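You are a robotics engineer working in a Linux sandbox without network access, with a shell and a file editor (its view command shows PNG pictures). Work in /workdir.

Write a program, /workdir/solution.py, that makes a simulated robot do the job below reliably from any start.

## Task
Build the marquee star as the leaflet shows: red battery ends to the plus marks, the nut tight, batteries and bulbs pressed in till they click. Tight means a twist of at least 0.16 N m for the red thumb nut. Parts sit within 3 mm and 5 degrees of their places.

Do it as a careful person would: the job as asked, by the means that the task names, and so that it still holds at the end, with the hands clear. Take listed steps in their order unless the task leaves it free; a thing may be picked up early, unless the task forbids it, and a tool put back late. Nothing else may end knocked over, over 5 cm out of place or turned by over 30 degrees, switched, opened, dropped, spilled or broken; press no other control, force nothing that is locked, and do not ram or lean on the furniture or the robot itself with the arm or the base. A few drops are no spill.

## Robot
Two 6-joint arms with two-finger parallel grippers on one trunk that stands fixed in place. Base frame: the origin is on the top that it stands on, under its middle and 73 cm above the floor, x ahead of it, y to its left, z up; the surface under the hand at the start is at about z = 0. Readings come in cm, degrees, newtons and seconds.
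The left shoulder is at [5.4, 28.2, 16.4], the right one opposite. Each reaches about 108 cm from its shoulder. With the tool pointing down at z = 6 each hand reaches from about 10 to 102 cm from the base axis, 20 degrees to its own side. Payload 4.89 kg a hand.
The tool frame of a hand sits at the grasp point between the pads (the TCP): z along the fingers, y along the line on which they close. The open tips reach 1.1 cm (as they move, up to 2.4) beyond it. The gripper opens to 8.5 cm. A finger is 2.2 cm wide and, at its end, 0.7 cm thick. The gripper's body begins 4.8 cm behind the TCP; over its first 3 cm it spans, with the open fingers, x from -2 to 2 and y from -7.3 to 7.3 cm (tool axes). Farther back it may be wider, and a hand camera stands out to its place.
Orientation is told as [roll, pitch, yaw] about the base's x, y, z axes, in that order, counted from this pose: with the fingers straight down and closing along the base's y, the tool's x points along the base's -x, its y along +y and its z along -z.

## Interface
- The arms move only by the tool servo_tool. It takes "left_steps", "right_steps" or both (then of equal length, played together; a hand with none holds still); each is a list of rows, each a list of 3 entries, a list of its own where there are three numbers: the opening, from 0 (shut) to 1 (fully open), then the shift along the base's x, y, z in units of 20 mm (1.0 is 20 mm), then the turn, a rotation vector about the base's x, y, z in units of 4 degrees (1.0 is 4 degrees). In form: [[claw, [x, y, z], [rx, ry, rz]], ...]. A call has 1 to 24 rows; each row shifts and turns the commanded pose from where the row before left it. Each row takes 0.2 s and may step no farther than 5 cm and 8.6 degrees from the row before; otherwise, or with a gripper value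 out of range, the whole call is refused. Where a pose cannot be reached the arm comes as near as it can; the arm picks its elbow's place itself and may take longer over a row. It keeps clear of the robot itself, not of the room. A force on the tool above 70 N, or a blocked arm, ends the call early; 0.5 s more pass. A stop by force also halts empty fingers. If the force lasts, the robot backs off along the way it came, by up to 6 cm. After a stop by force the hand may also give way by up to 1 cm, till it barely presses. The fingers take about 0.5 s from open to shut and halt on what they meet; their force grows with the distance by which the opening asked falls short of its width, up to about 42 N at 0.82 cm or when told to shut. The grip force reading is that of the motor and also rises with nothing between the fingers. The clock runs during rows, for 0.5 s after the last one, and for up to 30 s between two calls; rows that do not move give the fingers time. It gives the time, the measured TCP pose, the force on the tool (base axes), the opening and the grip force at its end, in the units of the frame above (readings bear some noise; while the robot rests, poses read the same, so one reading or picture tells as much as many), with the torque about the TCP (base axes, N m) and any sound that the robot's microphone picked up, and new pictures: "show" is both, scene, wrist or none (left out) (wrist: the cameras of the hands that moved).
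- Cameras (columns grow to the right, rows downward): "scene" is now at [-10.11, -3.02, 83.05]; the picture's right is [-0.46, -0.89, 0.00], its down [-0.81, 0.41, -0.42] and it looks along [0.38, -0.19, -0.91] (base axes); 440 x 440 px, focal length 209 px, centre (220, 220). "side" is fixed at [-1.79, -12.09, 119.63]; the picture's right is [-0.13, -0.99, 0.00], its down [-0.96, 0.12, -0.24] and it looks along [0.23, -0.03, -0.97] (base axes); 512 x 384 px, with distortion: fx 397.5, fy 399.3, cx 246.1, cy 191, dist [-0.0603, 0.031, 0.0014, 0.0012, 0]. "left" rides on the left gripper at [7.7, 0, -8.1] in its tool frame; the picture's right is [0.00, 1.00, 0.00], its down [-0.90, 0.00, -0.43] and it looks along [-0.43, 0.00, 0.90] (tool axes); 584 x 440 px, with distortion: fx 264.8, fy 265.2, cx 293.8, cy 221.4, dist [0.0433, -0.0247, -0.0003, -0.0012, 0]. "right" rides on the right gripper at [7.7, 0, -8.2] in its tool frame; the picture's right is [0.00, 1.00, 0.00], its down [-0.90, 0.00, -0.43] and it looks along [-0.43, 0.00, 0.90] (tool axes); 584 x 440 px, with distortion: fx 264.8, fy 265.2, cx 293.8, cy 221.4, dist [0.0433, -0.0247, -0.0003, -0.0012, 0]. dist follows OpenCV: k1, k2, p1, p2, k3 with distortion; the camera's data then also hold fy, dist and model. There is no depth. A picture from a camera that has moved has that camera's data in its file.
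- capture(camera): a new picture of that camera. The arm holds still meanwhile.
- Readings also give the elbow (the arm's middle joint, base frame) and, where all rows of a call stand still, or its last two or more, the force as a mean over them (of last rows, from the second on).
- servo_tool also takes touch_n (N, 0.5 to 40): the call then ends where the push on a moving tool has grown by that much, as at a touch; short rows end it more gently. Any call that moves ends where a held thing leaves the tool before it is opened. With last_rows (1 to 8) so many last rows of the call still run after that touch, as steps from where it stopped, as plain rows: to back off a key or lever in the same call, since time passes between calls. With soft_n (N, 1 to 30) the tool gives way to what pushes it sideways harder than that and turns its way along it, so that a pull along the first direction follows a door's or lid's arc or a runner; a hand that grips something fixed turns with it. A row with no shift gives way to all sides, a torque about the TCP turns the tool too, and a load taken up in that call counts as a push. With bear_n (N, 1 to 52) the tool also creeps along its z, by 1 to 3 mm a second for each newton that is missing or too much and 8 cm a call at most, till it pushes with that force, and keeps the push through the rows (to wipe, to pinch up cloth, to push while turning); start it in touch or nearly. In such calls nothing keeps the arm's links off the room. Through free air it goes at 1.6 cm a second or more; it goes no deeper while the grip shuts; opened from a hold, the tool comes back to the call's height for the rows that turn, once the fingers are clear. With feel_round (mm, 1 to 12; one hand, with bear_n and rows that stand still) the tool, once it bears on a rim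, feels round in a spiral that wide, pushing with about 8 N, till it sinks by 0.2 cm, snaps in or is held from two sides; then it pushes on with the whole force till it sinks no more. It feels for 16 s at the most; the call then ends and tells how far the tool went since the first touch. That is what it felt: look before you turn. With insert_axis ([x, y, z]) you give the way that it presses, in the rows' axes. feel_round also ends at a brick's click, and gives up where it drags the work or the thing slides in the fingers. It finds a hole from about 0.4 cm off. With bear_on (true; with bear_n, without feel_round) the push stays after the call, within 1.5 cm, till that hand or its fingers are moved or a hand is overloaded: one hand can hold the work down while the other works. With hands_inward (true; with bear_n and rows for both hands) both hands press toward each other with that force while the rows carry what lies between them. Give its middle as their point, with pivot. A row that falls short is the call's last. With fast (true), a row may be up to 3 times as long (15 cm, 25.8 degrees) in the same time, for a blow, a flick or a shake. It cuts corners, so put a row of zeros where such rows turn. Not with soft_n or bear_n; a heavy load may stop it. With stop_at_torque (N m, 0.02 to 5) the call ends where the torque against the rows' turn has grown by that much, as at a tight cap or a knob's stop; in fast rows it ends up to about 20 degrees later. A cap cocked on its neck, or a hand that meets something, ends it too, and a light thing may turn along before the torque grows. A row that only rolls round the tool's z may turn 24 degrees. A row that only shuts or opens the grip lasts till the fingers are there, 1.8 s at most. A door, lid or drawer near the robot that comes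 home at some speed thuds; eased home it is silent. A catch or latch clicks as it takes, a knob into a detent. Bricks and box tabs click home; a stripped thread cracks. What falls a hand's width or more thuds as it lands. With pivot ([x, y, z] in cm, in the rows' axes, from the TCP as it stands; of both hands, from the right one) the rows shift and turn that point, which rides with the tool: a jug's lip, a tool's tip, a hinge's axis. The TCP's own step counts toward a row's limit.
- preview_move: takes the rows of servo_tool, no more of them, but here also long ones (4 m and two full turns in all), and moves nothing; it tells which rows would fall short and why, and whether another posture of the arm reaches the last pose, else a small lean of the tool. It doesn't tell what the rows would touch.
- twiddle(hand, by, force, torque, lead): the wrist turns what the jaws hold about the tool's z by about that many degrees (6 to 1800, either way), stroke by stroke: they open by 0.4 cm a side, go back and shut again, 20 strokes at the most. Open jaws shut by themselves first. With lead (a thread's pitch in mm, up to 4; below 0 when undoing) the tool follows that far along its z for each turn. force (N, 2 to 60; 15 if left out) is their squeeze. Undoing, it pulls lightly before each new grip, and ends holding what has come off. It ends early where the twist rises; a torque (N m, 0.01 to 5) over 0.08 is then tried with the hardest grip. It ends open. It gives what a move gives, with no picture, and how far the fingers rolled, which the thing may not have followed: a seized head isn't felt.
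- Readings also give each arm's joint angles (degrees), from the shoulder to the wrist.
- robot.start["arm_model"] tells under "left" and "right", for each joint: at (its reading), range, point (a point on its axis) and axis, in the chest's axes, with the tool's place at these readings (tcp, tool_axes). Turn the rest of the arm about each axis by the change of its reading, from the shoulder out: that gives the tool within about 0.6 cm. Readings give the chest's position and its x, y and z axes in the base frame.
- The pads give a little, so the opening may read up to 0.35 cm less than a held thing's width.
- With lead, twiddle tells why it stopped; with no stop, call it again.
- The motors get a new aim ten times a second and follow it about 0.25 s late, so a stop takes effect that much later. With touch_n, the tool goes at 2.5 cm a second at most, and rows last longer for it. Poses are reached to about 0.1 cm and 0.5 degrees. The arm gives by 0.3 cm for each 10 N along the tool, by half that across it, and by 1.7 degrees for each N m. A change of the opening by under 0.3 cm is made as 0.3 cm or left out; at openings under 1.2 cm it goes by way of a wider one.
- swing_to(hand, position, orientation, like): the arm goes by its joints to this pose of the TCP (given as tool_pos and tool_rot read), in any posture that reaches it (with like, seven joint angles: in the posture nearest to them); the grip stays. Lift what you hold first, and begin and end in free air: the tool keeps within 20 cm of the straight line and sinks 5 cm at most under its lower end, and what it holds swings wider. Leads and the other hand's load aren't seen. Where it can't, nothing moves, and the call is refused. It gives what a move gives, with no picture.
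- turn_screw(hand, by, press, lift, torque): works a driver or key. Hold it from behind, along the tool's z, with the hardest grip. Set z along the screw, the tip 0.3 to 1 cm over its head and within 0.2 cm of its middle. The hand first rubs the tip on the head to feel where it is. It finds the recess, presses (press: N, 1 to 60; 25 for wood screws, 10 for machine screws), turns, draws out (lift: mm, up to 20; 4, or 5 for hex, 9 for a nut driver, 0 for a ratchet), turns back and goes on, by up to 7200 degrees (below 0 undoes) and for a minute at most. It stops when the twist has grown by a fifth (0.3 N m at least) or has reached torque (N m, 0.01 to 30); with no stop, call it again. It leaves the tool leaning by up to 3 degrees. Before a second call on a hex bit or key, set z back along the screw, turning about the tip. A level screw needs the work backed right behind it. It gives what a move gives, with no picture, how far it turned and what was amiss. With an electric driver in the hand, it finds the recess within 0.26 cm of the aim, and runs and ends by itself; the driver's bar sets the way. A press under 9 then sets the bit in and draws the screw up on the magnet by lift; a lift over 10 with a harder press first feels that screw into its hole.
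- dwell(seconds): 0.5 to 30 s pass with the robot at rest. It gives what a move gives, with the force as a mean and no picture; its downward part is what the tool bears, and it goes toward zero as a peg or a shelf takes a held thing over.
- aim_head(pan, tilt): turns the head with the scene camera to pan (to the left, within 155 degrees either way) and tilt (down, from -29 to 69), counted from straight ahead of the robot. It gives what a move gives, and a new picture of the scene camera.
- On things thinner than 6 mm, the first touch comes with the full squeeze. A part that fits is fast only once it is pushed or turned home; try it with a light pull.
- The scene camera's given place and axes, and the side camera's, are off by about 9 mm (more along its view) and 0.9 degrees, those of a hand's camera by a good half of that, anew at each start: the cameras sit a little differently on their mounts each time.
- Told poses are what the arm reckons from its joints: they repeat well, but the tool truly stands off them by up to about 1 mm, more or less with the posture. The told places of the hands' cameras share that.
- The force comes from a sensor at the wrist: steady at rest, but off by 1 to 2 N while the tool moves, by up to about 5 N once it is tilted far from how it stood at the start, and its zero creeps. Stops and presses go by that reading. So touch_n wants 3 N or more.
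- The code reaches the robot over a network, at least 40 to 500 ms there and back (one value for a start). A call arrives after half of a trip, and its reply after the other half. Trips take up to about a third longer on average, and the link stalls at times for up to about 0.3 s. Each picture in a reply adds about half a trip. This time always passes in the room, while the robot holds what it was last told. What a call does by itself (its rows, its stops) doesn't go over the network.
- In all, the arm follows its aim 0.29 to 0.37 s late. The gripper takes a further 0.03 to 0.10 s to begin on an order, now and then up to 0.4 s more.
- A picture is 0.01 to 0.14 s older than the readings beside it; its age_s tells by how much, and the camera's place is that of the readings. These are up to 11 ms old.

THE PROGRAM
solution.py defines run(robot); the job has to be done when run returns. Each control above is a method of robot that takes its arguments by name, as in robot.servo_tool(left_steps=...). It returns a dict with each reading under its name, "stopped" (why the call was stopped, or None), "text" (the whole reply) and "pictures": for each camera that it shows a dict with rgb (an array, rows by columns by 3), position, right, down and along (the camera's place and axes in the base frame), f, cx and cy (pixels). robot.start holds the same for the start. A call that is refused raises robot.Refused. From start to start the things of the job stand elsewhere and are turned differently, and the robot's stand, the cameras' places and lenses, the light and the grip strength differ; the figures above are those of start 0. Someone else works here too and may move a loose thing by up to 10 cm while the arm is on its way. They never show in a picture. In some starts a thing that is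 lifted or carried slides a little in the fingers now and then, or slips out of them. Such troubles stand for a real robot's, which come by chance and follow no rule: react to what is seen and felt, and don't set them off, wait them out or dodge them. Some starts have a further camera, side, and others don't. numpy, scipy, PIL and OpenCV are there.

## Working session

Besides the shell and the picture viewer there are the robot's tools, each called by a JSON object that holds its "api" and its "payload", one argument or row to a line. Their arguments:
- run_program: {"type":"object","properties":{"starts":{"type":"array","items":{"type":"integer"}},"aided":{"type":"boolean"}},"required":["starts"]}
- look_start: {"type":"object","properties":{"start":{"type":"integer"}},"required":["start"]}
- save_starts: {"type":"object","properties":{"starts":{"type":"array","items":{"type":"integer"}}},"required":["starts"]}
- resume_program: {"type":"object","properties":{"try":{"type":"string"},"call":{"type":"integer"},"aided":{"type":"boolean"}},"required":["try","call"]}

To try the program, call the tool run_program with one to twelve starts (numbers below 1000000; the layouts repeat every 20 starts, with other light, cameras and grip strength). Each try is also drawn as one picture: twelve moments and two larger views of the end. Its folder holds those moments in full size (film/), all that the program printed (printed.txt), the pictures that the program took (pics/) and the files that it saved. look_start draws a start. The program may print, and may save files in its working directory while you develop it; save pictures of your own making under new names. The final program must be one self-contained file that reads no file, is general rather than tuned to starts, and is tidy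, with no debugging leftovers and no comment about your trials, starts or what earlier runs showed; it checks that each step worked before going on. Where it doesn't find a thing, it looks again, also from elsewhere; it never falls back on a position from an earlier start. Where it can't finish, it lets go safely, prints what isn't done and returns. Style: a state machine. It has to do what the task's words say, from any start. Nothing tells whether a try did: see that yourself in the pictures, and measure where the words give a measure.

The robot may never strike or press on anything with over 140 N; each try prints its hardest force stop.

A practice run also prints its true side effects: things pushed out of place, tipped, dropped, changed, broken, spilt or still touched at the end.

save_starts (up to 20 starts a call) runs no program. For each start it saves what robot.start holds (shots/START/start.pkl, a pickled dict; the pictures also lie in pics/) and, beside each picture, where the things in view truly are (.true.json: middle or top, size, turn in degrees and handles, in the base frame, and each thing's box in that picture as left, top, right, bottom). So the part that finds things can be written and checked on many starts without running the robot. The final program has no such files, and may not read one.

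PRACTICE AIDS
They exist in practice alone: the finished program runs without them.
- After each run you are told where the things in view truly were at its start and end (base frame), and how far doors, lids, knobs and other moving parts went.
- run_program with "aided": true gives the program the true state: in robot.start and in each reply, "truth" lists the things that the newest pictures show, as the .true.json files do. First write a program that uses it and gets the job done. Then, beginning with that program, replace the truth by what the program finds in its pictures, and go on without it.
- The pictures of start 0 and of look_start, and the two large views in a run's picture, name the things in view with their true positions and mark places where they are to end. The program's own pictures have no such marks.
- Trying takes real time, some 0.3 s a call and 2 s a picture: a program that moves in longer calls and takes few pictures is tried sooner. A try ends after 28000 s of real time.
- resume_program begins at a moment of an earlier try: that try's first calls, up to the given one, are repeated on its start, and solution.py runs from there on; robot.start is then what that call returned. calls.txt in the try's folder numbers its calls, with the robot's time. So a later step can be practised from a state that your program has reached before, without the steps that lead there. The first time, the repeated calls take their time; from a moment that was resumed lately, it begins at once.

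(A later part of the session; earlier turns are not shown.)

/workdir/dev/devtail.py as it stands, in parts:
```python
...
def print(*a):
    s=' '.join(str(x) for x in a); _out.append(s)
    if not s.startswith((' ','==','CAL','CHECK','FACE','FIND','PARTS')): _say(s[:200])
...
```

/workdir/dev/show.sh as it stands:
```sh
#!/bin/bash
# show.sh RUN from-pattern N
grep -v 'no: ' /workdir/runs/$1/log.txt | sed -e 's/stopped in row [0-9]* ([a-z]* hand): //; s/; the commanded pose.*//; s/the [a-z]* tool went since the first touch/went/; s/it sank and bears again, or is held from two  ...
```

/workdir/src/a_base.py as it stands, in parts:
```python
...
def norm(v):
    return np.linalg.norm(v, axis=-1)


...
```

{"api": "run_program", "payload": {
  "starts": [21,22,23,24,26,27,28,30,31,32,33,34],
  "aided": true
}}

```text
start 21: the program ran to its end; ended at 299 s after 161 calls; force stops 0; side effects: mq face is still touched; picture: runs/017_start21/film.png
truly, at the start (base frame, cm): battery keeper middle [25.2, 15.5, 1.9], turned -90.0 degrees; star face middle [30.8, -59.7, 1.8], turned -117.0 degrees; glitter rosette middle [44.3, -3.0, 1.4], turned 54.0 degrees; teal battery middle [22.1, 28.9, 0.7], turned -139.0 degrees; teal battery middle [48.5, 28.6, 0.7], turned -9.0 degrees; red thumb nut middle [53.4, 13.9, 1.6], turned -112.0 degrees; red bulb middle [17.0, 7.2, 0.9], turned -158.0 degrees; red bulb middle [31.5, 28.2, 0.9], turned 155.0 degrees; red bulb middle [50.9, 2.9, 1.8], turned 138.0 degrees; red bulb middle [49.4, 17.6, 1.8], turned 55.0 degrees; red bulb middle [19.2, -2.7, 1.6], turned -150.0 degrees; gold bulb middle [29.6, -2.6, 1.8], turned 157.0 degrees; gold bulb middle [39.9, 23.0, 0.9], turned 118.0 degrees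; gold bulb middle [31.7, 22.7, 0.9], turned 103.0 degrees; gold bulb middle [24.9, 2.9, 1.8], turned 75.0 degrees; gold bulb middle [23.4, 20.4, 1.6], turned 69.0 degrees
truly, at the end (base frame, cm): battery keeper middle [33.2, -22.0, 3.0], turned -92.0 degrees; star face middle [34.5, -22.1, 4.8], turned -90.0 degrees; glitter rosette middle [44.3, -3.0, 1.4], turned 54.0 degrees; teal battery middle [35.3, -22.1, 2.1], turned -90.0 degrees; teal battery middle [31.1, -22.1, 2.2], turned -91.0 degrees; red thumb nut middle [53.3, 13.9, 1.6], turned -112.0 degrees; red bulb middle [17.0, 7.2, 0.9], turned -158.0 degrees; red bulb middle [31.5, 28.2, 0.9], turned 155.0 degrees; red bulb middle [50.8, 2.9, 1.8], turned 139.0 degrees; red bulb middle [49.3, 17.6, 1.8], turned 54.0 degrees; red bulb middle [18.8, -3.6, 1.3], turned -128.0 degrees; gold bulb middle [29.5, -2.6, 1.8], turned 158.0 degrees; gold bulb middle [39.9, 23.0, 0.9], turned 118.0 degrees; gold bulb middle [31.7, 22.7, 0.9], turned 103.0 degrees; gold bulb middle [24.9, 2.8, 1.8], turned 74.0 degrees; gold bulb middle [23.2, 20.4, 1.6], turned 81.0 degrees
solution.py", line 1569, in run
    state = getattr(self, state.name.lower())()
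  File "solution.py", line 1781, in g
    r=f(self)
  File "solution.py", line 1691, in fit
    self.step.fit()
    ~~~~~~~~~~~~~^^
  File "solution.py", line 1253, in fit
    self.sink(seat)
    ~~~~~~~~~^^^^^^
  File "solution.py", line 1244, in sink
    if self.depth(arm.pose) < self.rim_depth:
       ~~~~~~~~~~^^^^^^^^^^
  File "solution.py", line 1208, in depth
    carried = self.worker.held.carried(pose).balls
              ^^^^^^^^^^^^^^^^^^^^^^^^
AttributeError: 'NoneType' object has no attribute 'carried'

real 411 sim 299.1 calls 161 left ['star face'] 13

start 22: the program ran to its end; ended at 1359 s after 506 calls; force stops 0; side effects: none; picture: runs/017_start22/film.png
truly, at the start (base frame, cm): battery keeper middle [25.2, 5.5, 1.9], turned -90.0 degrees; star face middle [25.4, -65.4, 1.8], turned 40.0 degrees; glitter rosette middle [52.1, -3.3, 1.4], turned 136.0 degrees; teal battery middle [43.1, -1.0, 1.6], turned -77.0 degrees; teal battery middle [34.1, 9.5, 1.6], turned 171.0 degrees; red thumb nut middle [43.2, 18.2, 0.7], turned 179.0 degrees; red bulb middle [35.8, 3.6, 1.8], turned 169.0 degrees; red bulb middle [21.6, 15.2, 0.9], turned 15.0 degrees; red bulb middle [17.1, -0.4, 0.9], turned 150.0 degrees; red bulb middle [49.2, -9.8, 1.8], turned 94.0 degrees; red bulb middle [53.8, 6.2, 1.8], turned 65.0 degrees; gold bulb middle [30.3, -6.2, 1.8], turned 140.0 degrees; gold bulb middle [34.5, 16.0, 0.9], turned 109.0 degrees; gold bulb middle [42.7, -11.9, 1.8], turned 45.0 degrees; gold bulb middle [19.2, -18.9, 1.3], turned 127.0 degrees; gold bulb middle [43.0, 13.9, 0.9], turned 129.0 degrees
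truly, at the end (base frame, cm): battery keeper middle [33.1, -32.1, 3.0], turned -95.0 degrees; star face middle [32.1, -31.4, 4.2], turned 53.0 degrees; glitter rosette middle [33.1, -32.2, 5.5], turned 70.0 degrees; teal battery middle [31.0, -32.1, 2.1], turned -91.0 degrees; teal battery middle [35.2, -32.2, 2.1], turned -92.0 degrees; red thumb nut middle [33.1, -32.1, 6.6], turned 131.0 degrees; red bulb middle [38.7, -32.2, 4.0], turned 61.0 degrees; red bulb middle [28.7, -28.8, 4.0], turned 60.0 degrees; red bulb middle [34.8, -37.5, 4.0], turned 47.0 degrees; red bulb middle [28.6, -35.4, 4.0], turned 61.0 degrees; red bulb middle [34.9, -26.8, 4.0], turned 76.0 degrees; gold bulb middle [36.2, -23.2, 4.0], turned 76.0 degrees; gold bulb middle [25.6, -26.5, 4.0], turned 94.0 degrees; gold bulb middle [25.5, -37.6, 4.0], turned 103.0 degrees; gold bulb middle [42.5, -32.3, 4.0], turned 31.0 degrees; gold bulb middle [35.9, -41.1, 4.0], turned -164.0 degrees
The star is built.
real 2003 sim 1358.9 calls 506 left [] 0

start 23: the program ran to its end; ended at 1292 s after 594 calls; force stops 0; side effects: none; picture: runs/017_start23/film.png
truly, at the start (base frame, cm): battery keeper middle [25.2, 5.5, 1.9], turned -90.0 degrees; star face middle [25.3, -63.4, 1.8], turned -112.0 degrees; glitter rosette middle [49.1, -3.5, 1.4], turned 131.0 degrees; teal battery middle [32.8, 17.0, 0.7], turned -159.0 degrees; teal battery middle [26.0, -6.4, 1.6], turned 76.0 degrees; red thumb nut middle [52.6, 5.9, 1.6], turned 165.0 degrees; red bulb middle [15.7, -10.9, 0.9], turned -135.0 degrees; red bulb middle [27.5, 0.6, 1.8], turned 128.0 degrees; red bulb middle [18.8, -1.5, 1.5], turned 153.0 degrees; red bulb middle [35.7, 12.2, 0.9],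 turned 57.0 degrees; red bulb middle [49.1, 15.8, 0.9], turned -84.0 degrees; gold bulb middle [25.7, 14.1, 0.9], turned 60.0 degrees; gold bulb middle [35.0, -9.4, 1.8], turned 149.0 degrees; gold bulb middle [48.7, -15.7, 1.8], turned -81.0 degrees; gold bulb middle [42.8, -13.1, 1.8], turned 105.0 degrees; gold bulb middle [43.6, 10.7, 1.3], turned 43.0 degrees
truly, at the end (base frame, cm): battery keeper middle [33.3, -31.9, 3.0], turned -91.0 degrees; star face middle [34.6, -31.9, 4.2], turned -91.0 degrees; glitter rosette middle [33.3, -31.9, 5.5], turned 97.0 degrees; teal battery middle [35.4, -32.0, 2.1], turned -90.0 degrees; teal battery middle [31.2, -31.9, 2.1], turned -90.0 degrees; red thumb nut middle [33.3, -31.9, 6.6], turned 102.0 degrees; red bulb middle [28.7, -35.2, 4.0], turned -148.0 degrees; red bulb middle [35.1, -26.7, 4.0], turned 74.0 degrees; red bulb middle [34.9, -37.3, 4.0], turned 76.0 degrees; red bulb middle [38.9, -32.1, 4.0], turned 165.0 degrees; red bulb middle [28.8, -28.6, 4.0], turned 60.0 degrees; gold bulb middle [36.0, -40.9, 4.0], turned 106.0 degrees; gold bulb middle [42.7, -32.1, 4.0], turned 60.0 degrees; gold bulb middle [25.8, -26.3, 4.0], turned 136.0 degrees; gold bulb middle [25.6, -37.3, 4.0], turned 120.0 degrees; gold bulb middle [36.4, -23.1, 4.0], turned 105.0 degrees
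The star is built.
real 1967 sim 1291.7 calls 594 left [] 0

start 24: the program ran to its end; ended at 276 s after 121 calls; force stops 0; side effects: mq face is still touched; picture: runs/017_start24/film.png
truly, at the start (base frame, cm): battery keeper middle [25.2, 15.5, 1.9], turned -90.0 degrees; star face middle [29.3, -59.9, 1.8], turned 129.0 degrees; glitter rosette middle [50.5, 16.6, 1.4], turned -178.0 degrees; teal battery middle [35.6, 26.4, 0.7], turned 12.0 degrees; teal battery middle [12.9, -2.8, 0.7], turned -59.0 degrees; red thumb nut middle [38.5, 21.2, 0.7], turned -24.0 degrees; red bulb middle [47.8, 8.4, 1.8], turned -110.0 degrees; red bulb middle [52.1, 2.2, 1.8], turned -93.0 degrees; red bulb middle [49.2, -2.1, 1.8], turned -130.0 degrees; red bulb middle [18.8, -8.3, 0.9], turned -131.0 degrees; red bulb middle [28.9, 7.3, 1.8], turned -170.0 degrees; gold bulb middle [44.6, 2.3, 1.8], turned -23.0 degrees; gold bulb middle [52.1, 23.8, 0.9], turned 70.0 degrees; gold bulb middle [23.8, 23.6, 0.9], turned 62.0 degrees; gold bulb middle [52.6, 8.9, 1.8], turned -28.0 degrees; gold bulb middle [43.1, 23.3, 0.9], turned -146.0 degrees
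truly, at the end (base frame, cm): battery keeper middle [33.2, -22.1, 3.0], turned -90.0 degrees; star face middle [32.2, -22.8, 4.8], turned 126.0 degrees; glitter rosette middle [50.5, 16.6, 1.4], turned -178.0 degrees; teal battery middle [35.3, -22.2, 2.1], turned -90.0 degrees; teal battery middle [31.1, -22.2, 2.1], turned -91.0 degrees; red thumb nut middle [38.5, 21.2, 0.7], turned -24.0 degrees; red bulb middle [47.8, 8.4, 1.8], turned -109.0 degrees; red bulb middle [52.1, 2.2, 1.8], turned -92.0 degrees; red bulb middle [49.2, -2.1, 1.8], turned -130.0 degrees; red bulb middle [18.8, -8.3, 0.9], turned -131.0 degrees; red bulb middle [28.9, 7.3, 1.8], turned -169.0 degrees; gold bulb middle [44.6, 2.3, 1.8], turned -23.0 degrees; gold bulb middle [52.1, 23.8, 0.9], turned 70.0 degrees; gold bulb middle [23.8, 23.6, 0.9], turned 62.0 degrees; gold bulb middle [52.6, 8.9, 1.8], turned -28.0 degrees; gold bulb middle [43.1, 23.3, 0.9], turned -146.0 degrees
solution.py", line 1569, in run
    state = getattr(self, state.name.lower())()
  File "solution.py", line 1781, in g
    r=f(self)
  File "solution.py", line 1691, in fit
    self.step.fit()
    ~~~~~~~~~~~~~^^
  File "solution.py", line 1253, in fit
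    self.sink(seat)
    ~~~~~~~~~^^^^^^
  File "solution.py", line 1244, in sink
    if self.depth(arm.pose) < self.rim_depth:
       ~~~~~~~~~~^^^^^^^^^^
  File "solution.py", line 1208, in depth
    carried = self.worker.held.carried(pose).balls
              ^^^^^^^^^^^^^^^^^^^^^^^^
AttributeError: 'NoneType' object has no attribute 'carried'

real 421 sim 276.1 calls 121 left ['star face'] 13

start 26: the program ran to its end; ended at 246 s after 132 calls; force stops 0; side effects: mq face is still touched; picture: runs/017_start26/film.png
truly, at the start (base frame, cm): battery keeper middle [25.2, 5.5, 1.9], turned -90.0 degrees; star face middle [24.4, -61.5, 1.8], turned -7.0 degrees; glitter rosette middle [45.4, 19.6, 0.5], turned -154.0 degrees; teal battery middle [29.1, 19.2, 0.7], turned -179.0 degrees; teal battery middle [36.2, -0.6, 1.6], turned 12.0 degrees; red thumb nut middle [41.4, 7.9, 1.6], turned 89.0 degrees; red bulb middle [36.6, 3.9, 1.8], turned 51.0 degrees; red bulb middle [23.7, -15.0, 1.8], turned 151.0 degrees; red bulb middle [45.0, -0.5, 1.8], turned -13.0 degrees; red bulb middle [20.4, 10.9, 1.5], turned 58.0 degrees; red bulb middle [53.2, -4.5, 1.8], turned -163.0 degrees; gold bulb middle [43.8, -11.5, 1.8], turned -61.0 degrees; gold bulb middle [33.8, -5.8, 1.8], turned 88.0 degrees; gold bulb middle [46.2, 13.8, 0.9], turned 88.0 degrees; gold bulb middle [49.5, -7.4, 1.8], turned 19.0 degrees; gold bulb middle [23.2, 10.7, 1.3], turned 162.0 degrees
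truly, at the end (base frame, cm): battery keeper middle [33.2, -31.9, 3.0], turned -92.0 degrees; star face middle [33.5, -30.7, 4.8], turned -19.0 degrees; glitter rosette middle [45.4, 19.6, 0.5], turned -154.0 degrees; teal battery middle [35.3, -31.9, 2.1], turned -90.0 degrees; teal battery middle [31.1, -31.9, 2.1], turned -90.0 degrees; red thumb nut middle [41.4, 7.9, 1.6], turned 89.0 degrees; red bulb middle [36.6, 3.9, 1.8], turned 50.0 degrees; red bulb middle [23.7, -14.9, 1.8], turned 150.0 degrees; red bulb middle [45.0, -0.5, 1.8], turned -14.0 degrees; red bulb middle [20.4, 11.0, 1.5], turned 59.0 degrees; red bulb middle [53.2, -4.5, 1.8], turned -162.0 degrees; gold bulb middle [43.8, -11.5, 1.8], turned -61.0 degrees; gold bulb middle [33.8, -5.7, 1.8], turned 88.0 degrees; gold bulb middle [46.2, 13.8, 0.9], turned 88.0 degrees; gold bulb middle [49.5, -7.4, 1.8], turned 19.0 degrees; gold bulb middle [23.2, 10.7, 1.3], turned 162.0 degrees
solution.py", line 1569, in run
    state = getattr(self, state.name.lower())()
  File "solution.py", line 1781, in g
    r=f(self)
  File "solution.py", line 1691, in fit
    self.step.fit()
    ~~~~~~~~~~~~~^^
  File "solution.py", line 1253, in fit
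    self.sink(seat)
    ~~~~~~~~~^^^^^^
  File "solution.py", line 1244, in sink
    if self.depth(arm.pose) < self.rim_depth:
       ~~~~~~~~~~^^^^^^^^^^
  File "solution.py", line 1208, in depth
    carried = self.worker.held.carried(pose).balls
              ^^^^^^^^^^^^^^^^^^^^^^^^
AttributeError: 'NoneType' object has no attribute 'carried'

real 357 sim 245.9 calls 132 left ['star face'] 13

start 27: the program ran to its end; ended at 1400 s after 533 calls; force stops 0; side effects: none; picture: runs/017_start27/film.png
truly, at the start (base frame, cm): battery keeper middle [25.2, 15.5, 1.9], turned -90.0 degrees; star face middle [27.7, -59.2, 1.8], turned 169.0 degrees; glitter rosette middle [45.9, 28.6, 0.5], turned -157.0 degrees; teal battery middle [17.3, -2.4, 0.7], turned -40.0 degrees; teal battery middle [38.6, 22.3, 1.1], turned 101.0 degrees; red thumb nut middle [31.5, 3.3, 1.6], turned -47.0 degrees; red bulb middle [17.9, 10.8, 0.9], turned -177.0 degrees; red bulb middle [49.3, 12.6, 1.8], turned 46.0 degrees; red bulb middle [43.3, -3.6, 1.8], turned 177.0 degrees; red bulb middle [23.9, 25.7, 0.9], turned 139.0 degrees; red bulb middle [26.3, 4.9, 1.8], turned 128.0 degrees; gold bulb middle [50.0, 1.9, 1.8], turned 151.0 degrees; gold bulb middle [30.7, 24.3, 0.9], turned 146.0 degrees; gold bulb middle [30.7, 9.1, 1.8], turned -22.0 degrees; gold bulb middle [34.6, -4.5, 1.8], turned 150.0 degrees; gold bulb middle [19.0, 6.2, 1.3], turned 130.0 degrees
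truly, at the end (base frame, cm): battery keeper middle [33.2, -22.0, 3.0], turned -93.0 degrees; star face middle [33.6, -23.2, 4.2], turned -164.0 degrees; glitter rosette middle [33.2, -22.1, 5.5], turned 141.0 degrees; teal battery middle [35.3, -22.1, 2.1], turned -92.0 degrees; teal battery middle [31.1, -21.9, 2.1], turned -93.0 degrees; red thumb nut middle [33.2, -22.0, 6.6], turned -36.0 degrees; red bulb middle [35.2, -16.7, 4.0], turned -165.0 degrees; red bulb middle [34.8, -27.4, 4.0], turned 106.0 degrees; red bulb middle [28.6, -25.1, 4.0], turned 29.0 degrees; red bulb middle [28.8, -18.6, 4.0], turned 91.0 degrees; red bulb middle [38.8, -22.2, 4.0], turned 90.0 degrees; gold bulb middle [35.8, -31.0, 4.0], turned 77.0 degrees; gold bulb middle [36.4, -13.2, 4.0], turned -165.0 degrees; gold bulb middle [42.6, -22.3, 4.0], turned 61.0 degrees; gold bulb middle [25.4, -27.3, 4.0], turned 104.0 degrees; gold bulb middle [25.8, -16.2, 4.0], turned 109.0 degrees
The star is built.
real 2040 sim 1399.7 calls 533 left [] 0

start 28: the program ran to its end; ended at 1395 s after 631 calls; force stops 0; side effects: none; picture: runs/017_start28/film.png
truly, at the start (base frame, cm): battery keeper middle [20.2, 5.5, 1.9], turned -90.0 degrees; star face middle [24.9, -64.4, 1.8], turned 95.0 degrees; glitter rosette middle [45.9, 8.2, 1.4], turned 87.0 degrees; teal battery middle [28.4, 3.2, 1.6], turned 154.0 degrees; teal battery middle [14.9, 2.9, 1.6], turned -92.0 degrees; red thumb nut middle [38.2, 1.5, 1.6], turned 20.0 degrees; red bulb middle [37.6, -7.0, 1.8], turned 37.0 degrees; red bulb middle [22.5, 14.2, 0.9], turned 85.0 degrees; red bulb middle [47.5, -6.8, 1.8], turned 63.0 degrees; red bulb middle [14.1, -1.4, 1.3], turned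 120.0 degrees; red bulb middle [41.2, -10.1, 1.8], turned -62.0 degrees; gold bulb middle [36.7, 10.8, 1.3], turned 136.0 degrees; gold bulb middle [44.4, -2.7, 1.8], turned 26.0 degrees; gold bulb middle [44.1, 2.8, 1.8], turned -28.0 degrees; gold bulb middle [29.7, 13.8, 0.9], turned 58.0 degrees; gold bulb middle [13.1, -15.4, 0.9], turned -159.0 degrees
truly, at the end (base frame, cm): battery keeper middle [28.3, -32.0, 3.0], turned -91.0 degrees; star face middle [27.3, -32.7, 4.2], turned 125.0 degrees; glitter rosette middle [28.3, -31.9, 5.5], turned 87.0 degrees; teal battery middle [30.4, -32.0, 2.1], turned -89.0 degrees; teal battery middle [26.2, -32.0, 2.1], turned -90.0 degrees; red thumb nut middle [28.3, -32.0, 6.6], turned -17.0 degrees; red bulb middle [23.8, -35.2, 4.0], turned 44.0 degrees; red bulb middle [30.0, -37.3, 4.0], turned 90.0 degrees; red bulb middle [33.9, -32.0, 4.0], turned 32.0 degrees; red bulb middle [30.1, -26.7, 4.0], turned 106.0 degrees; red bulb middle [23.8, -28.6, 4.0], turned 91.0 degrees; gold bulb middle [31.3, -23.1, 4.0], turned 30.0 degrees; gold bulb middle [37.7, -32.1, 4.0], turned 0.0 degrees; gold bulb middle [20.7, -37.4, 4.0], turned 72.0 degrees; gold bulb middle [31.1, -41.0, 4.0], turned 104.0 degrees; gold bulb middle [20.8, -26.4, 4.0], turned 46.0 degrees
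first battery: the left arm was stopped as it rose
The star is built.
real 2149 sim 1395.3 calls 631 left [] 0

start 30: the program ran to its end; ended at 639 s after 886 calls; force stops 0; side effects: mq face is still touched; picture: runs/017_start30/film.png
truly, at the start (base frame, cm): battery keeper middle [25.2, 15.5, 1.9], turned -90.0 degrees; star face middle [25.2, -56.9, 1.8], turned -176.0 degrees; glitter rosette middle [36.4, 24.9, 0.5], turned -112.0 degrees; teal battery middle [21.7, -5.0, 1.6], turned 6.0 degrees; teal battery middle [29.0, -5.7, 1.6], turned 154.0 degrees; red thumb nut middle [30.0, 22.4, 0.7], turned -160.0 degrees; red bulb middle [36.0, 15.1, 1.8], turned -150.0 degrees; red bulb middle [44.5, 23.0, 0.9], turned 68.0 degrees; red bulb middle [54.0, 7.0, 1.8], turned 81.0 degrees; red bulb middle [24.5, 26.0, 0.9], turned 77.0 degrees; red bulb middle [37.3, 4.3, 1.8], turned 162.0 degrees; gold bulb middle [28.1, 7.9, 1.8], turned 152.0 degrees; gold bulb middle [46.1, -3.4, 1.8], turned 16.0 degrees; gold bulb middle [38.2, 8.6, 1.8], turned -103.0 degrees; gold bulb middle [32.5, 13.6, 1.8], turned -37.0 degrees; gold bulb middle [52.6, 13.5, 1.8], turned -58.0 degrees
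truly, at the end (base frame, cm): battery keeper middle [33.0, -22.0, 3.0], turned -89.0 degrees; star face middle [33.5, -23.1, 7.9], turned -162.0 degrees; glitter rosette middle [36.4, 24.9, 0.5], turned -112.0 degrees; teal battery middle [35.1, -22.0, 2.1], turned -90.0 degrees; teal battery middle [30.9, -22.0, 2.1], turned -90.0 degrees; red thumb nut middle [30.0, 22.4, 0.7], turned -160.0 degrees; red bulb middle [36.0, 15.0, 1.8], turned -151.0 degrees; red bulb middle [44.5, 23.0, 0.9], turned 68.0 degrees; red bulb middle [54.0, 7.0, 1.8], turned 81.0 degrees; red bulb middle [24.5, 26.0, 0.9], turned 77.0 degrees; red bulb middle [37.0, 3.7, 1.8], turned -130.0 degrees; gold bulb middle [28.0, 7.9, 1.8], turned 151.0 degrees; gold bulb middle [46.1, -3.5, 1.8], turned 16.0 degrees; gold bulb middle [38.1, 8.6, 1.8], turned -103.0 degrees; gold bulb middle [32.4, 13.6, 1.8], turned -41.0 degrees; gold bulb middle [52.5, 13.4, 1.8], turned -58.0 degrees
star face: the star face is out of reach
star face: the star face is out of reach
star face: the star face is out of reach
star face: the star face is out of reach
star face: the star face is out of reach
star face: the star face is out of reach
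star face: the star face is out of reach
solution.py", line 1569, in run
    state = getattr(self, state.name.lower())()
  File "solution.py", line 1781, in g
    r=f(self)
  File "solution.py", line 1691, in fit
    self.step.fit()
    ~~~~~~~~~~~~~^^
  File "solution.py", line 1253, in fit
    self.sink(seat)
    ~~~~~~~~~^^^^^^
  File "solution.py", line 1244, in sink
    if self.depth(arm.pose) < self.rim_depth:
       ~~~~~~~~~~^^^^^^^^^^
  File "solution.py", line 1208, in depth
    carried = self.worker.held.carried(pose).balls
              ^^^^^^^^^^^^^^^^^^^^^^^^
AttributeError: 'NoneType' object has no attribute 'carried'

real 845 sim 638.6 calls 886 left ['star face'] 13

start 31: the program ran to its end; ended at 276 s after 119 calls; force stops 0; side effects: mq face is still touched; picture: runs/017_start31/film.png
truly, at the start (base frame, cm): battery keeper middle [25.2, 15.5, 1.9], turned -90.0 degrees; star face middle [29.1, -56.3, 1.8], turned 114.0 degrees; glitter rosette middle [41.5, 28.5, 0.5], turned 168.0 degrees; teal battery middle [19.9, 2.7, 1.6], turned 64.0 degrees; teal battery middle [27.0, 0.1, 1.6], turned 72.0 degrees; red thumb nut middle [30.6, 20.9, 0.9], turned 102.0 degrees; red bulb middle [37.6, 22.1, 0.9], turned 47.0 degrees; red bulb middle [47.7, 16.5, 1.8], turned -154.0 degrees; red bulb middle [42.8, 13.4, 1.8], turned -47.0 degrees; red bulb middle [48.7, -0.2, 1.8], turned -112.0 degrees; red bulb middle [33.1, 10.1, 1.8], turned 3.0 degrees; gold bulb middle [29.0, 26.4, 0.9], turned 84.0 degrees; gold bulb middle [22.4, 20.7, 1.3], turned 127.0 degrees; gold bulb middle [44.1, 7.1, 1.8], turned -79.0 degrees; gold bulb middle [43.9, 1.7, 1.8], turned -122.0 degrees; gold bulb middle [32.6, 15.7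, 1.8], turned 152.0 degrees
truly, at the end (base frame, cm): battery keeper middle [33.2, -21.9, 3.0], turned -91.0 degrees; star face middle [32.1, -22.6, 4.8], turned 126.0 degrees; glitter rosette middle [41.5, 28.5, 0.5], turned 168.0 degrees; teal battery middle [35.3, -22.0, 2.1], turned -90.0 degrees; teal battery middle [31.1, -22.0, 2.2], turned -90.0 degrees; red thumb nut middle [30.6, 20.9, 0.9], turned 102.0 degrees; red bulb middle [37.6, 22.1, 0.9], turned 47.0 degrees; red bulb middle [47.6, 16.5, 1.8], turned -154.0 degrees; red bulb middle [42.8, 13.4, 1.8], turned -48.0 degrees; red bulb middle [48.7, -0.2, 1.8], turned -111.0 degrees; red bulb middle [33.1, 10.1, 1.8], turned 3.0 degrees; gold bulb middle [29.0, 26.4, 0.9], turned 84.0 degrees; gold bulb middle [22.4, 20.7, 1.3], turned 127.0 degrees; gold bulb middle [44.1, 7.1, 1.8], turned -79.0 degrees; gold bulb middle [43.9, 1.7, 1.8], turned -122.0 degrees; gold bulb middle [32.6, 15.7, 1.8], turned 152.0 degrees
solution.py", line 1569, in run
    state = getattr(self, state.name.lower())()
  File "solution.py", line 1781, in g
    r=f(self)
  File "solution.py", line 1691, in fit
    self.step.fit()
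    ~~~~~~~~~~~~~^^
  File "solution.py", line 1253, in fit
    self.sink(seat)
    ~~~~~~~~~^^^^^^
  File "solution.py", line 1244, in sink
    if self.depth(arm.pose) < self.rim_depth:
       ~~~~~~~~~~^^^^^^^^^^
  File "solution.py", line 1208, in depth
    carried = self.worker.held.carried(pose).balls
              ^^^^^^^^^^^^^^^^^^^^^^^^
AttributeError: 'NoneType' object has no attribute 'carried'

real 392 sim 275.7 calls 119 left ['star face'] 13

start 32: the program ran to its end; ended at 362 s after 142 calls; force stops 0; side effects: mq face is still touched; picture: runs/017_start32/film.png
truly, at the start (base frame, cm): battery keeper middle [25.2, 15.5, 1.9], turned -90.0 degrees; star face middle [32.1, -54.5, 1.8], turned 8.0 degrees; glitter rosette middle [43.4, 11.5, 1.4], turned -54.0 degrees; teal battery middle [41.7, 2.4, 1.6], turned -100.0 degrees; teal battery middle [28.0, 10.3, 1.6], turned 25.0 degrees; red thumb nut middle [30.6, 26.3, 0.7], turned 31.0 degrees; red bulb middle [18.6, 14.0, 0.9], turned -153.0 degrees; red bulb middle [47.4, -0.6, 1.8], turned 110.0 degrees; red bulb middle [42.3, -3.5, 1.8], turned 157.0 degrees; red bulb middle [47.9, 22.6, 0.9], turned -66.0 degrees; red bulb middle [14.6, 5.2, 0.9], turned -101.0 degrees; gold bulb middle [53.3, 2.8, 1.8], turned 126.0 degrees; gold bulb middle [51.7, 16.8, 1.8], turned 100.0 degrees; gold bulb middle [32.9, 18.4, 1.8], turned -142.0 degrees; gold bulb middle [22.4, 23.2, 0.9], turned -47.0 degrees; gold bulb middle [48.3, 4.6, 1.8], turned -90.0 degrees
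truly, at the end (base frame, cm): battery keeper middle [33.0, -21.9, 3.1], turned -90.0 degrees; star face middle [33.5, -20.7, 4.8], turned -18.0 degrees; glitter rosette middle [43.4, 11.5, 1.4], turned -54.0 degrees; teal battery middle [31.0, -22.0, 2.2], turned -92.0 degrees; teal battery middle [35.2, -22.0, 2.1], turned -89.0 degrees; red thumb nut middle [30.6, 26.3, 0.7], turned 31.0 degrees; red bulb middle [18.6, 14.0, 0.9], turned -153.0 degrees; red bulb middle [47.4, -0.6, 1.8], turned 109.0 degrees; red bulb middle [42.3, -3.5, 1.8], turned 158.0 degrees; red bulb middle [47.9, 22.6, 0.9], turned -66.0 degrees; red bulb middle [14.6, 5.2, 0.9], turned -101.0 degrees; gold bulb middle [53.3, 2.8, 1.8], turned 126.0 degrees; gold bulb middle [51.7, 16.8, 1.8], turned 100.0 degrees; gold bulb middle [32.9, 18.4, 1.8], turned -142.0 degrees; gold bulb middle [22.4, 23.2, 0.9], turned -47.0 degrees; gold bulb middle [48.3, 4.6, 1.8], turned -90.0 degrees
solution.py", line 1569, in run
    state = getattr(self, state.name.lower())()
  File "solution.py", line 1781, in g
    r=f(self)
  File "solution.py", line 1691, in fit
    self.step.fit()
    ~~~~~~~~~~~~~^^
  File "solution.py", line 1253, in fit
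    self.sink(seat)
    ~~~~~~~~~^^^^^^
  File "solution.py", line 1244, in sink
    if self.depth(arm.pose) < self.rim_depth:
       ~~~~~~~~~~^^^^^^^^^^
  File "solution.py", line 1208, in depth
    carried = self.worker.held.carried(pose).balls
              ^^^^^^^^^^^^^^^^^^^^^^^^
AttributeError: 'NoneType' object has no attribute 'carried'

real 539 sim 361.3 calls 142 left ['star face'] 13

start 33: the program ran to its end; ended at 302 s after 139 calls; force stops 0; side effects: mq face is still touched; picture: runs/017_start33/film.png
truly, at the start (base frame, cm): battery keeper middle [25.2, 15.5, 1.9], turned -90.0 degrees; star face middle [31.9, -55.0, 1.8], turned -54.0 degrees; glitter rosette middle [34.2, 11.1, 1.4], turned 91.0 degrees; teal battery middle [18.7, -3.2, 1.3], turned -1.0 degrees; teal battery middle [47.8, -4.4, 1.6], turned -170.0 degrees; red thumb nut middle [48.1, 1.0, 1.6], turned -163.0 degrees; red bulb middle [22.8, 9.7, 1.8], turned 147.0 degrees; red bulb middle [45.6, 21.3, 0.9], turned 99.0 degrees; red bulb middle [33.9, -0.9, 1.8], turned 169.0 degrees; red bulb middle [52.7, 15.3, 1.8], turned 93.0 degrees; red bulb middle [26.7, -2.5, 1.8], turned 110.0 degrees; gold bulb middle [18.7, 5.3, 0.9], turned 170.0 degrees; gold bulb middle [40.7, 12.4, 1.8], turned -137.0 degrees; gold bulb middle [43.5, 8.1, 1.8], turned -146.0 degrees; gold bulb middle [29.4, 20.8, 1.3], turned 133.0 degrees; gold bulb middle [23.4, 20.5, 1.3], turned 92.0 degrees
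truly, at the end (base frame, cm): battery keeper middle [33.1, -22.1, 3.0], turned -89.0 degrees; star face middle [33.5, -20.8, 4.8], turned -18.0 degrees; glitter rosette middle [34.2, 10.9, 1.4], turned 91.0 degrees; teal battery middle [35.2, -22.1, 2.1], turned -92.0 degrees; teal battery middle [31.0, -22.1, 2.2], turned -91.0 degrees; red thumb nut middle [48.1, 0.9, 1.6], turned -163.0 degrees; red bulb middle [22.2, 10.7, 1.8], turned 119.0 degrees; red bulb middle [45.6, 21.3, 0.9], turned 99.0 degrees; red bulb middle [34.3, -1.6, 1.8], turned -76.0 degrees; red bulb middle [57.3, 13.8, 1.8], turned -172.0 degrees; red bulb middle [25.9, -4.1, 1.8], turned -138.0 degrees; gold bulb middle [17.0, 14.8, 0.9], turned 11.0 degrees; gold bulb middle [40.5, 12.1, 1.8], turned -142.0 degrees; gold bulb middle [39.5, 5.0, 1.8], turned 48.0 degrees; gold bulb middle [18.4, 36.2, 0.9], turned 35.0 degrees; gold bulb middle [6.7, 30.1, 0.9], turned -150.0 degrees
second battery: the left arm did not finish its move: the held thing left the tool
solution.py", line 1569, in run
    state = getattr(self, state.name.lower())()
  File "solution.py", line 1781, in g
    r=f(self)
  File "solution.py", line 1691, in fit
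    self.step.fit()
    ~~~~~~~~~~~~~^^
  File "solution.py", line 1253, in fit
    self.sink(seat)
    ~~~~~~~~~^^^^^^
  File "solution.py", line 1244, in sink
    if self.depth(arm.pose) < self.rim_depth:
       ~~~~~~~~~~^^^^^^^^^^
  File "solution.py", line 1208, in depth
    carried = self.worker.held.carried(pose).balls
              ^^^^^^^^^^^^^^^^^^^^^^^^
AttributeError: 'NoneType' object has no attribute 'carried'

real 466 sim 301.7 calls 139 left ['star face'] 13

start 34: the program ran to its end; ended at 254 s after 119 calls; force stops 0; side effects: mq face is still touched; picture: runs/017_start34/film.png
truly, at the start (base frame, cm): battery keeper middle [25.2, 15.5, 1.9], turned -90.0 degrees; star face middle [28.8, -56.8, 1.8], turned -18.0 degrees; glitter rosette middle [44.7, -4.1, 1.4], turned -83.0 degrees; teal battery middle [23.7, -0.1, 1.6], turned -88.0 degrees; teal battery middle [42.6, 2.8, 1.6], turned 18.0 degrees; red thumb nut middle [41.7, 12.7, 1.6], turned 169.0 degrees; red bulb middle [18.6, 9.4, 0.9], turned -165.0 degrees; red bulb middle [27.8, 1.4, 1.8], turned 51.0 degrees; red bulb middle [29.7, 10.4, 1.8], turned 107.0 degrees; red bulb middle [22.5, 26.9, 0.9], turned 154.0 degrees; red bulb middle [52.5, 13.2, 1.8], turned 95.0 degrees; gold bulb middle [31.9, 22.1, 0.9], turned 173.0 degrees; gold bulb middle [38.0, -1.1, 1.8], turned 100.0 degrees; gold bulb middle [40.9, 24.3, 0.9], turned -81.0 degrees; gold bulb middle [26.8, 6.9, 1.8], turned 90.0 degrees; gold bulb middle [18.0, 23.9, 0.9], turned 154.0 degrees
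truly, at the end (base frame, cm): battery keeper middle [33.2, -22.0, 3.0], turned -90.0 degrees; star face middle [33.5, -20.9, 4.8], turned -18.0 degrees; glitter rosette middle [44.7, -4.1, 1.4], turned -83.0 degrees; teal battery middle [31.1, -22.0, 2.1], turned -90.0 degrees; teal battery middle [35.3, -22.0, 2.1], turned -90.0 degrees; red thumb nut middle [41.7, 12.7, 1.6], turned 170.0 degrees; red bulb middle [18.6, 9.4, 0.9], turned -165.0 degrees; red bulb middle [27.8, 1.4, 1.8], turned 50.0 degrees; red bulb middle [29.7, 10.4, 1.8], turned 106.0 degrees; red bulb middle [22.5, 26.9, 0.9], turned 154.0 degrees; red bulb middle [52.5, 13.2, 1.8], turned 96.0 degrees; gold bulb middle [31.9, 22.1, 0.9], turned 173.0 degrees; gold bulb middle [38.0, -1.1, 1.8], turned 100.0 degrees; gold bulb middle [40.9, 24.3, 0.9], turned -81.0 degrees; gold bulb middle [26.8, 6.9, 1.8], turned 91.0 degrees; gold bulb middle [18.0, 23.9, 0.9], turned 154.0 degrees
solution.py", line 1569, in run
    state = getattr(self, state.name.lower())()
  File "solution.py", line 1781, in g
    r=f(self)
  File "solution.py", line 1691, in fit
    self.step.fit()
    ~~~~~~~~~~~~~^^
  File "solution.py", line 1253, in fit
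    self.sink(seat)
    ~~~~~~~~~^^^^^^
  File "solution.py", line 1244, in sink
    if self.depth(arm.pose) < self.rim_depth:
       ~~~~~~~~~~^^^^^^^^^^
  File "solution.py", line 1208, in depth
    carried = self.worker.held.carried(pose).balls
              ^^^^^^^^^^^^^^^^^^^^^^^^
AttributeError: 'NoneType' object has no attribute 'carried'

real 375 sim 254.3 calls 119 left ['star face'] 13
```

```bash
cd /workdir; grep -n 'def depth\|def above' src/h_steps.py; echo; dev/show.sh 017_start33 'second battery:locate' 40 170 | grep -v TRACK; echo ....; grep -B6 -A3 'stopped as it rose' runs/017_start28/log.txt | cut -c1-250; echo ....; grep -h 'CHECK keeper\|inhand.*' runs/017_start22/log.txt | sed -n 3,4p | cut -c1-220; grep 'CHECK keeper' runs/017_*/log.txt | cut -c1-100
```

```text
71:    def depth(self, pose):
76:    def above(self, seat):
351:    def above(self, seat):

== second battery:locate [52 111.1]
  part [18.64 -3.41  1.27] [ 0.94 -0.01  0.33] 0.61 true [18.7, -3.3, 1.3] err [-0.06 -0.11 -0.03] tilt 19 yaw -1.0 z [-0.2, 2.8]
== second battery:take [55 116.2]
    [59 124.2] feel [19.97, -3.46, 3.86] F [0.2, 0.2, 0.8] w 2.68 
    [60 125.4] grip [19.96, -3.46, 3.85] F [0.3, 0.2, 1.0] w 1.4 
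== second battery:fit [61 127.6]
    [63 130.7] grip [30.09, -17.05, 13.04] F [-0.2, 0.0, 0.2] w 0.0 the held thing left the tool
second battery: the left arm did not finish its move: the held thing left the tool
== second battery:recover [63 130.7]
    [64 132.0] grip [30.08, -17.04, 13.03] F [-0.2, 0.1, 0.1] w 0.8 
== second battery:locate [65 133.2]
== second battery:search [65 133.2]
PARTS ['bat', 'gol', 'gol', 'gol', 'gol', 'gol', 'kee', 'nut', 'red', 'red', 'red', 'red', 'red', 'ros']
== second battery:locate [71 141.5]
  part [30.29 -9.92  1.61] [ 0.71 -0.7   0.03] 0.69 true [30.4, -9.9, 1.6] err [-0.11 -0.02  0.01] tilt 25 yaw -45.0 z [0.7, 2.5]
== second battery:take [74 150.7]
    [78 158.8] feel [31.77, -11.43, 3.64] F [0.0, 0.6, 0.4] w 2.68 
    [79 159.9] grip [31.77, -11.43, 3.64] F [-0.2, 0.9, 0.6] w 1.4 
== second battery:fit [80 162.2]
  inhand [82] [1.59 0.01 2.62] [-0.97  0.02 -0.25] moved [-0.07  0.01  0.19] 2.5 s 0.64 lean,yaw 12.0 -90.0 true [35.3, -22.0, 9.2] err [-0.08 -0.04 -0.25] tilt 27 yaw -9
    [84 172.7] feel [35.16, -24.16, 5.33] F [-0.3, 0.2, 0.3] w 1.4 
    [85 174.0] feel [35.19, -24.17, 5.12] F [0.0, 0.3, -0.3] w 1.4 touch
    [86 175.2] grip [35.2, -24.17, 5.14] F [0.1, 0.2, -0.1] w 1.88 
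== second battery:secure [87 177.4]
    [90 184.7] feel [35.18, -22.03, 5.72] F [-0.1, -0.1, 0.7] w 0.0 touch
    [91 186.3] {'bear_n': 12} [35.2, -22.03, 5.18] F [-0.6, 1.7, 5.4] w 0.0 heard: snap
== second battery:check [92 188.3]
  goal [ 35.2  -21.97   2.06] true [35.3, -22.0, 2.1] err [-0.1   0.03 -0.04] tilt 32 yaw -91.0 z [1.1, 3.1]
== next [92]
== keeper:locate [92 188.3]
  part [25.2  15.42  1.69] [-1.  0. -0.] 0.64 true [25.2, 15.5, 1.9] err [-0.   -0.08 -0.21] tilt 0 yaw -90.0 z [1.7, 2.2]
== keeper:take [95 194.4]
    [99 202.8] feel [25.22, 15.44, 3.63] F [0.6, -0.2, 0.5] w 3.28 
    [100 204.0] grip [25.23, 15.5, 3.63] F [0.3, 3.0, 1.5] w 1.8 
== keeper:fit [101 206.2]
  inhand [103] [ 0.   -0.09  1.91] [ 1.   -0.    0.06] moved [ 0.   -0.09 -0.12] 3.1 s 0.6 lean,yaw 0.0 0.0 true [33.2, -22.0, 9.0] err [ 0.02 -0.09 -0.2 ] tilt 0 yaw -90
    [105 218.7] feel [33.48, -21.91, 5.24] F [0.3, 0.4, 1.0] w 1.8 touch
    [106 227.5] round [33.14, -22.19, 4.74] F [0.7, 1.3, 1.0] w 1.8 went: [-0.33, -0.27, -0.47] | sank|held
    [107 228.5] feel [33.16, -22.2, 4.85] F [0.4, 0.6, 0.0] w 1.8 
....
== first battery:locate [45 48.7]
  part [14.9   2.85  1.61] [-0.04 -1.    0.01] 0.67 true [14.9, 2.9, 1.6] err [ 0.   -0.05  0.01] tilt 11 yaw -92.0 z [0.8, 2.4]
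== first battery:take [48 63.8]
    [52 71.6] {'touch_n': 4.0} [14.86, 0.81, 3.63] F [0.5, 1.2, 0.1] w 2.81 
    [53 72.8] servo_t [14.85, 0.82, 3.62] F [0.8, 1.2, 0.2] w 1.36 
    [54 74.5] servo_t [14.84, 0.84, 9.11] F [0.3, 1.0, -0.2] w 0.0 stopped in row 7 (left hand): the held thing left the tool; the commanded pose is now the measured one
first battery: the left arm was stopped as it rose
== first battery:recover [54 74.5]
    [55 75.7] servo_t [14.84, 0.83, 9.12] F [0.5, 0.8, 0.0] w 0.79 
== first battery:locate [56 77.2]
....
  inhand [114] [0.05 0.   2.04] [-1.    0.02 -0.06] moved [0.05 0.   0.02] 3.4 s 0.63 lean,yaw 0.0 0.0 true [33.2, -32.0, 8.7] err [-0.17 -0.02 -0.06] tilt 0 yaw -90.0 z [8.5, 9.0]
CHECK keeper [0.03 0.02 3.19] [ 0.99 -0.    0.16] 0.52590954
runs/017_start21/log.txt:CHECK keeper [0.01 0.05 3.08] [0.99 0.01 0.12] 0.54422104
runs/017_start22/log.txt:CHECK keeper [0.03 0.02 3.19] [ 0.99 -0.    0.16] 0.52590954
runs/017_start23/log.txt:CHECK keeper [ 0.03 -0.03  2.96] [1.   0.01 0.03] 0.4589069
runs/017_start24/log.txt:CHECK keeper [0.01 0.06 3.1 ] [1.   0.03 0.09] 0.5253013
runs/017_start26/log.txt:CHECK keeper [ 0.04 -0.01  3.18] [0.99 0.03 0.14] 0.5397738
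runs/017_start27/log.txt:CHECK keeper [ 0.03 -0.03  3.  ] [ 1.   -0.01  0.05] 0.52267075
runs/017_start28/log.txt:CHECK keeper [ 0.01 -0.03  3.04] [1.   0.02 0.05] 0.5026465
runs/017_start30/log.txt:CHECK keeper [0.01 0.04 3.15] [1.   0.06 0.05] 0.48708302
runs/017_start31/log.txt:CHECK keeper [0.03 0.05 3.05] [0.99 0.03 0.11] 0.5236062
runs/017_start32/log.txt:CHECK keeper [-0.02  0.05  3.1 ] [1.   0.03 0.07] 0.50930727
runs/017_start33/log.txt:CHECK keeper [-0.02 -0.05  2.96] [ 1.    0.01 -0.02] 0.51679516
runs/017_start34/log.txt:CHECK keeper [ 0.04 -0.01  2.97] [ 1.   -0.    0.04] 0.5281681
```

```bash
cd /workdir && awk '/star face:locate/{c++} c==1' runs/017_start30/log.txt | cut -c1-170 | awk '/no: /{n++; if(n%6!=1) next} 1' | head -24; echo; awk '/star face:take/{c++} c==8' runs/017_start30/log.txt | cut -c1-170 | grep -v 'no: ' | head -14
```

```text
== star face:locate [107 228.4]
FIND FACE Frame(origin=array([ 25.16, -55.6 ,   0.  ]), yaw=np.float64(-14.0)) 0.77846223
FACE 8 [ 0.03 -0.05  0.05  0.64  0.17 -0.2 ] 0.03991402891151097
FACE 20 [-0.01 -0.04 -0.02 -0.75  0.13  0.07] 0.12508043585468442
== star face:take [112 235.9]
    [113] no: right hand would fall short: row 10 (row 10: the arm would meet the robot's body; short by 0.5 cm and 0.0 degr
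star face: the star face is out of reach
== star face:recover [118 235.9]
    [119 237.4] servo_t [30.94, -60.21, 15.67] F [-0.2, 1.7, 0.8] w 8.53 
  TRACK 10 [-0.11 -0.2   0.07] 0.28 [-0.18 -0.03 -0.  ] 0.36

== star face:take [875 612.8]
    [880 625.0] {'touch_n': 4.0} [25.36, -55.62, 3.96] F [-0.2, -0.1, 0.8] w 4.39 
    [881 626.6] servo_t [25.36, -55.62, 3.96] F [0.0, 0.2, 0.6] w 2.58 
== star face:fit [882 629.1]
FACE 9 [-0.09  0.06 -0.15  0.14 -0.33  3.58] 0.0755731020310293
FACE 10 [-0.02  0.01 -0.01 -0.01  0.19  0.03] 0.06739159965385966
    [886 638.6] {'touch_n': 4.0} [33.36, -21.89, 10.11] F [-0.4, 0.8, 0.3] w 2.58 stopped in row 8 (right hand): touch
```

View /workdir/runs/017_start33/film.png

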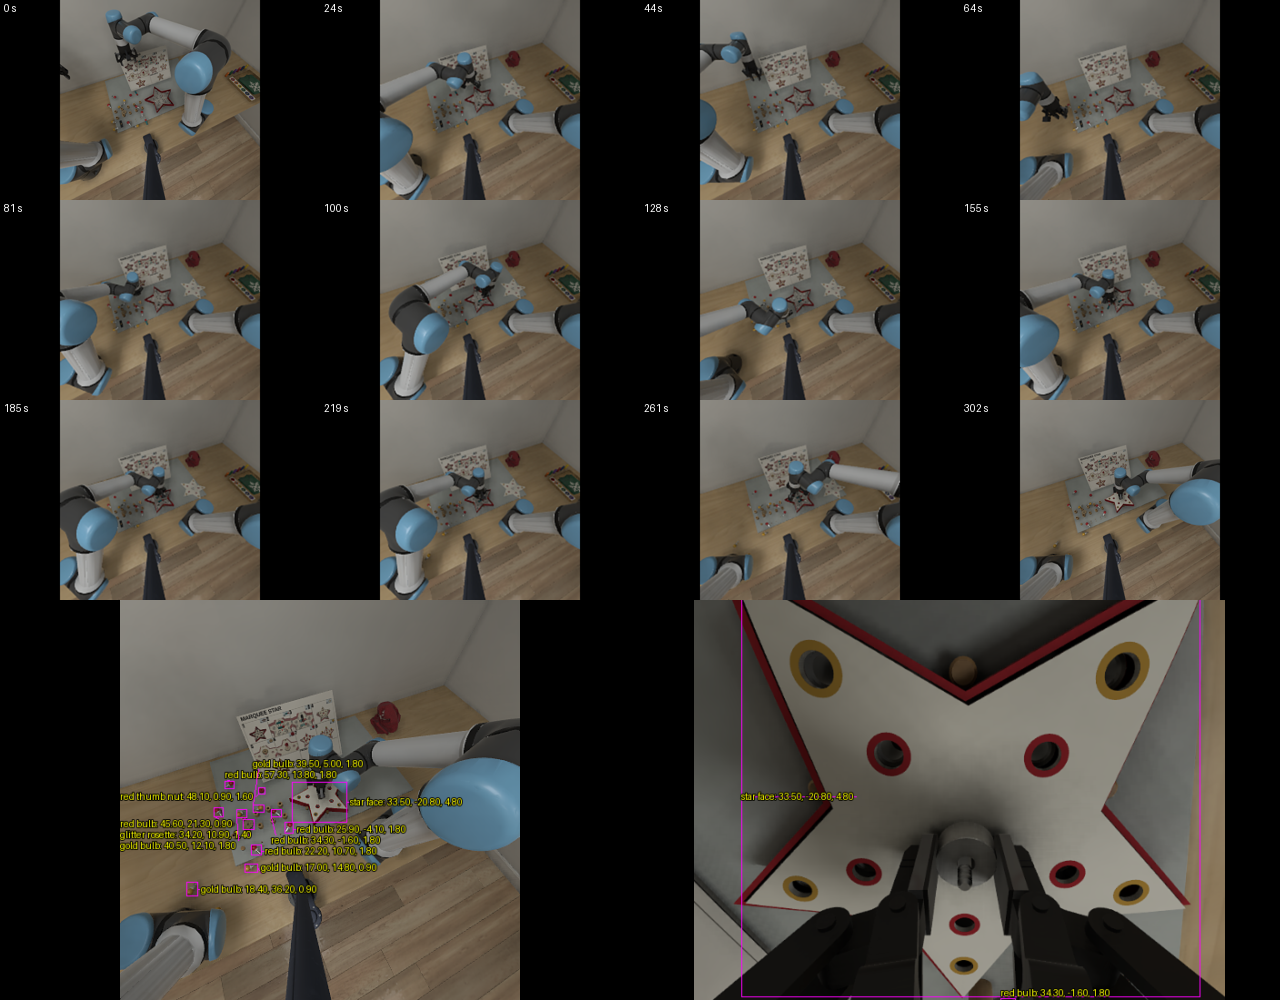

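```bash
cd /workdir && cat > dev/moved.py <<'E'
import pickle,sys,numpy as np
log=pickle.load(open(f'/workdir/runs/{sys.argv[1]}/log.pkl','rb')); known={}
thr=float(sys.argv[2]) if len(sys.argv)>2 else 1.0
for n,tag,name,kw,r in log:
    new=[]
    for t in r.get('truth') or []:
        c=np.array(t['centre']); L=known.setdefault(t['name'],[])
        if not L or min(np.linalg.norm(c-k) for k in L)>thr:
            if c[2]<3 and L: new.append(f"{t['name'][:9]} {t['centre']}")
            L.append(c)
    if new and n>30: print(n,r.get('t'),tag,*new)
E
python dev/moved.py 017_start33; python - <<'E'
import pickle
log=pickle.load(open('/workdir/runs/017_start33/log.pkl','rb'))
for n,tag,name,kw,r in log:
    if name=='servo_tool' and 104<=n<=116: s='left' if 'left_steps' in kw else 'right'; print(n,r['t'],tag,s,r[s+'_tool_pos'],r[s+'_wrist_force'],r['text'].partition('heard')[2][:30].split('\n')[0])
E
```

```text
51 109.1 first battery:secure teal batt [31.1, -22.0, 2.2]
63 130.7 second battery:fit teal batt [29.8, -10.5, 1.6]
91 186.3 second battery:secure teal batt [35.3, -22.0, 2.1]
101 206.2 keeper:take red bulb [22.2, 10.7, 1.8] red bulb [56.7, 13.7, 1.8] red bulb [25.9, -4.1, 1.8] gold bulb [12.9, 10.7, 0.9] gold bulb [39.9, 5.0, 1.8] gold bulb [23.2, 37.3, 0.9] gold bulb [6.7, 30.1, 0.9]
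102 None keeper:fit gold bulb [13.3, 12.1, 0.9] gold bulb [22.0, 37.6, 0.9]
103 211.6 keeper:fit gold bulb [17.0, 14.8, 0.9] gold bulb [18.4, 36.2, 0.9]
104 213.0 keeper:fit left [33.45, -21.86, 10.59] [-0.2, 0.2, 0.5] 
105 218.7 keeper:fit left [33.48, -21.91, 5.24] [0.3, 0.4, 1.0] 
106 227.5 keeper:fit left [33.14, -22.19, 4.74] [0.7, 1.3, 1.0] 
107 228.5 keeper:fit left [33.16, -22.2, 4.85] [0.4, 0.6, 0.0] 
108 229.7 keeper:fit left [33.16, -22.2, 4.85] [0.6, 0.6, 0.1] 
109 231.9 keeper:fit left [33.11, -22.12, 10.39] [0.3, 0.2, -0.9] 
111 234.2 keeper:check left [39.15, -17.54, 12.43] [-0.9, 0.1, 0.4] 
112 235.9 keeper:check left [39.12, -26.53, 12.42] [-0.1, 0.5, -0.3] 
114 240.9 keeper:next_step left [38.02, 21.9, 34.02] [0.5, -0.5, 0.7] 
115 245.1 keeper:next_step left [38.0, 24.0, 84.92] [3.2, -1.8, 2.5] 
116 249.3 keeper:next_step right [37.94, -19.94, 31.92] [0.7, 0.3, 0.2] 
```

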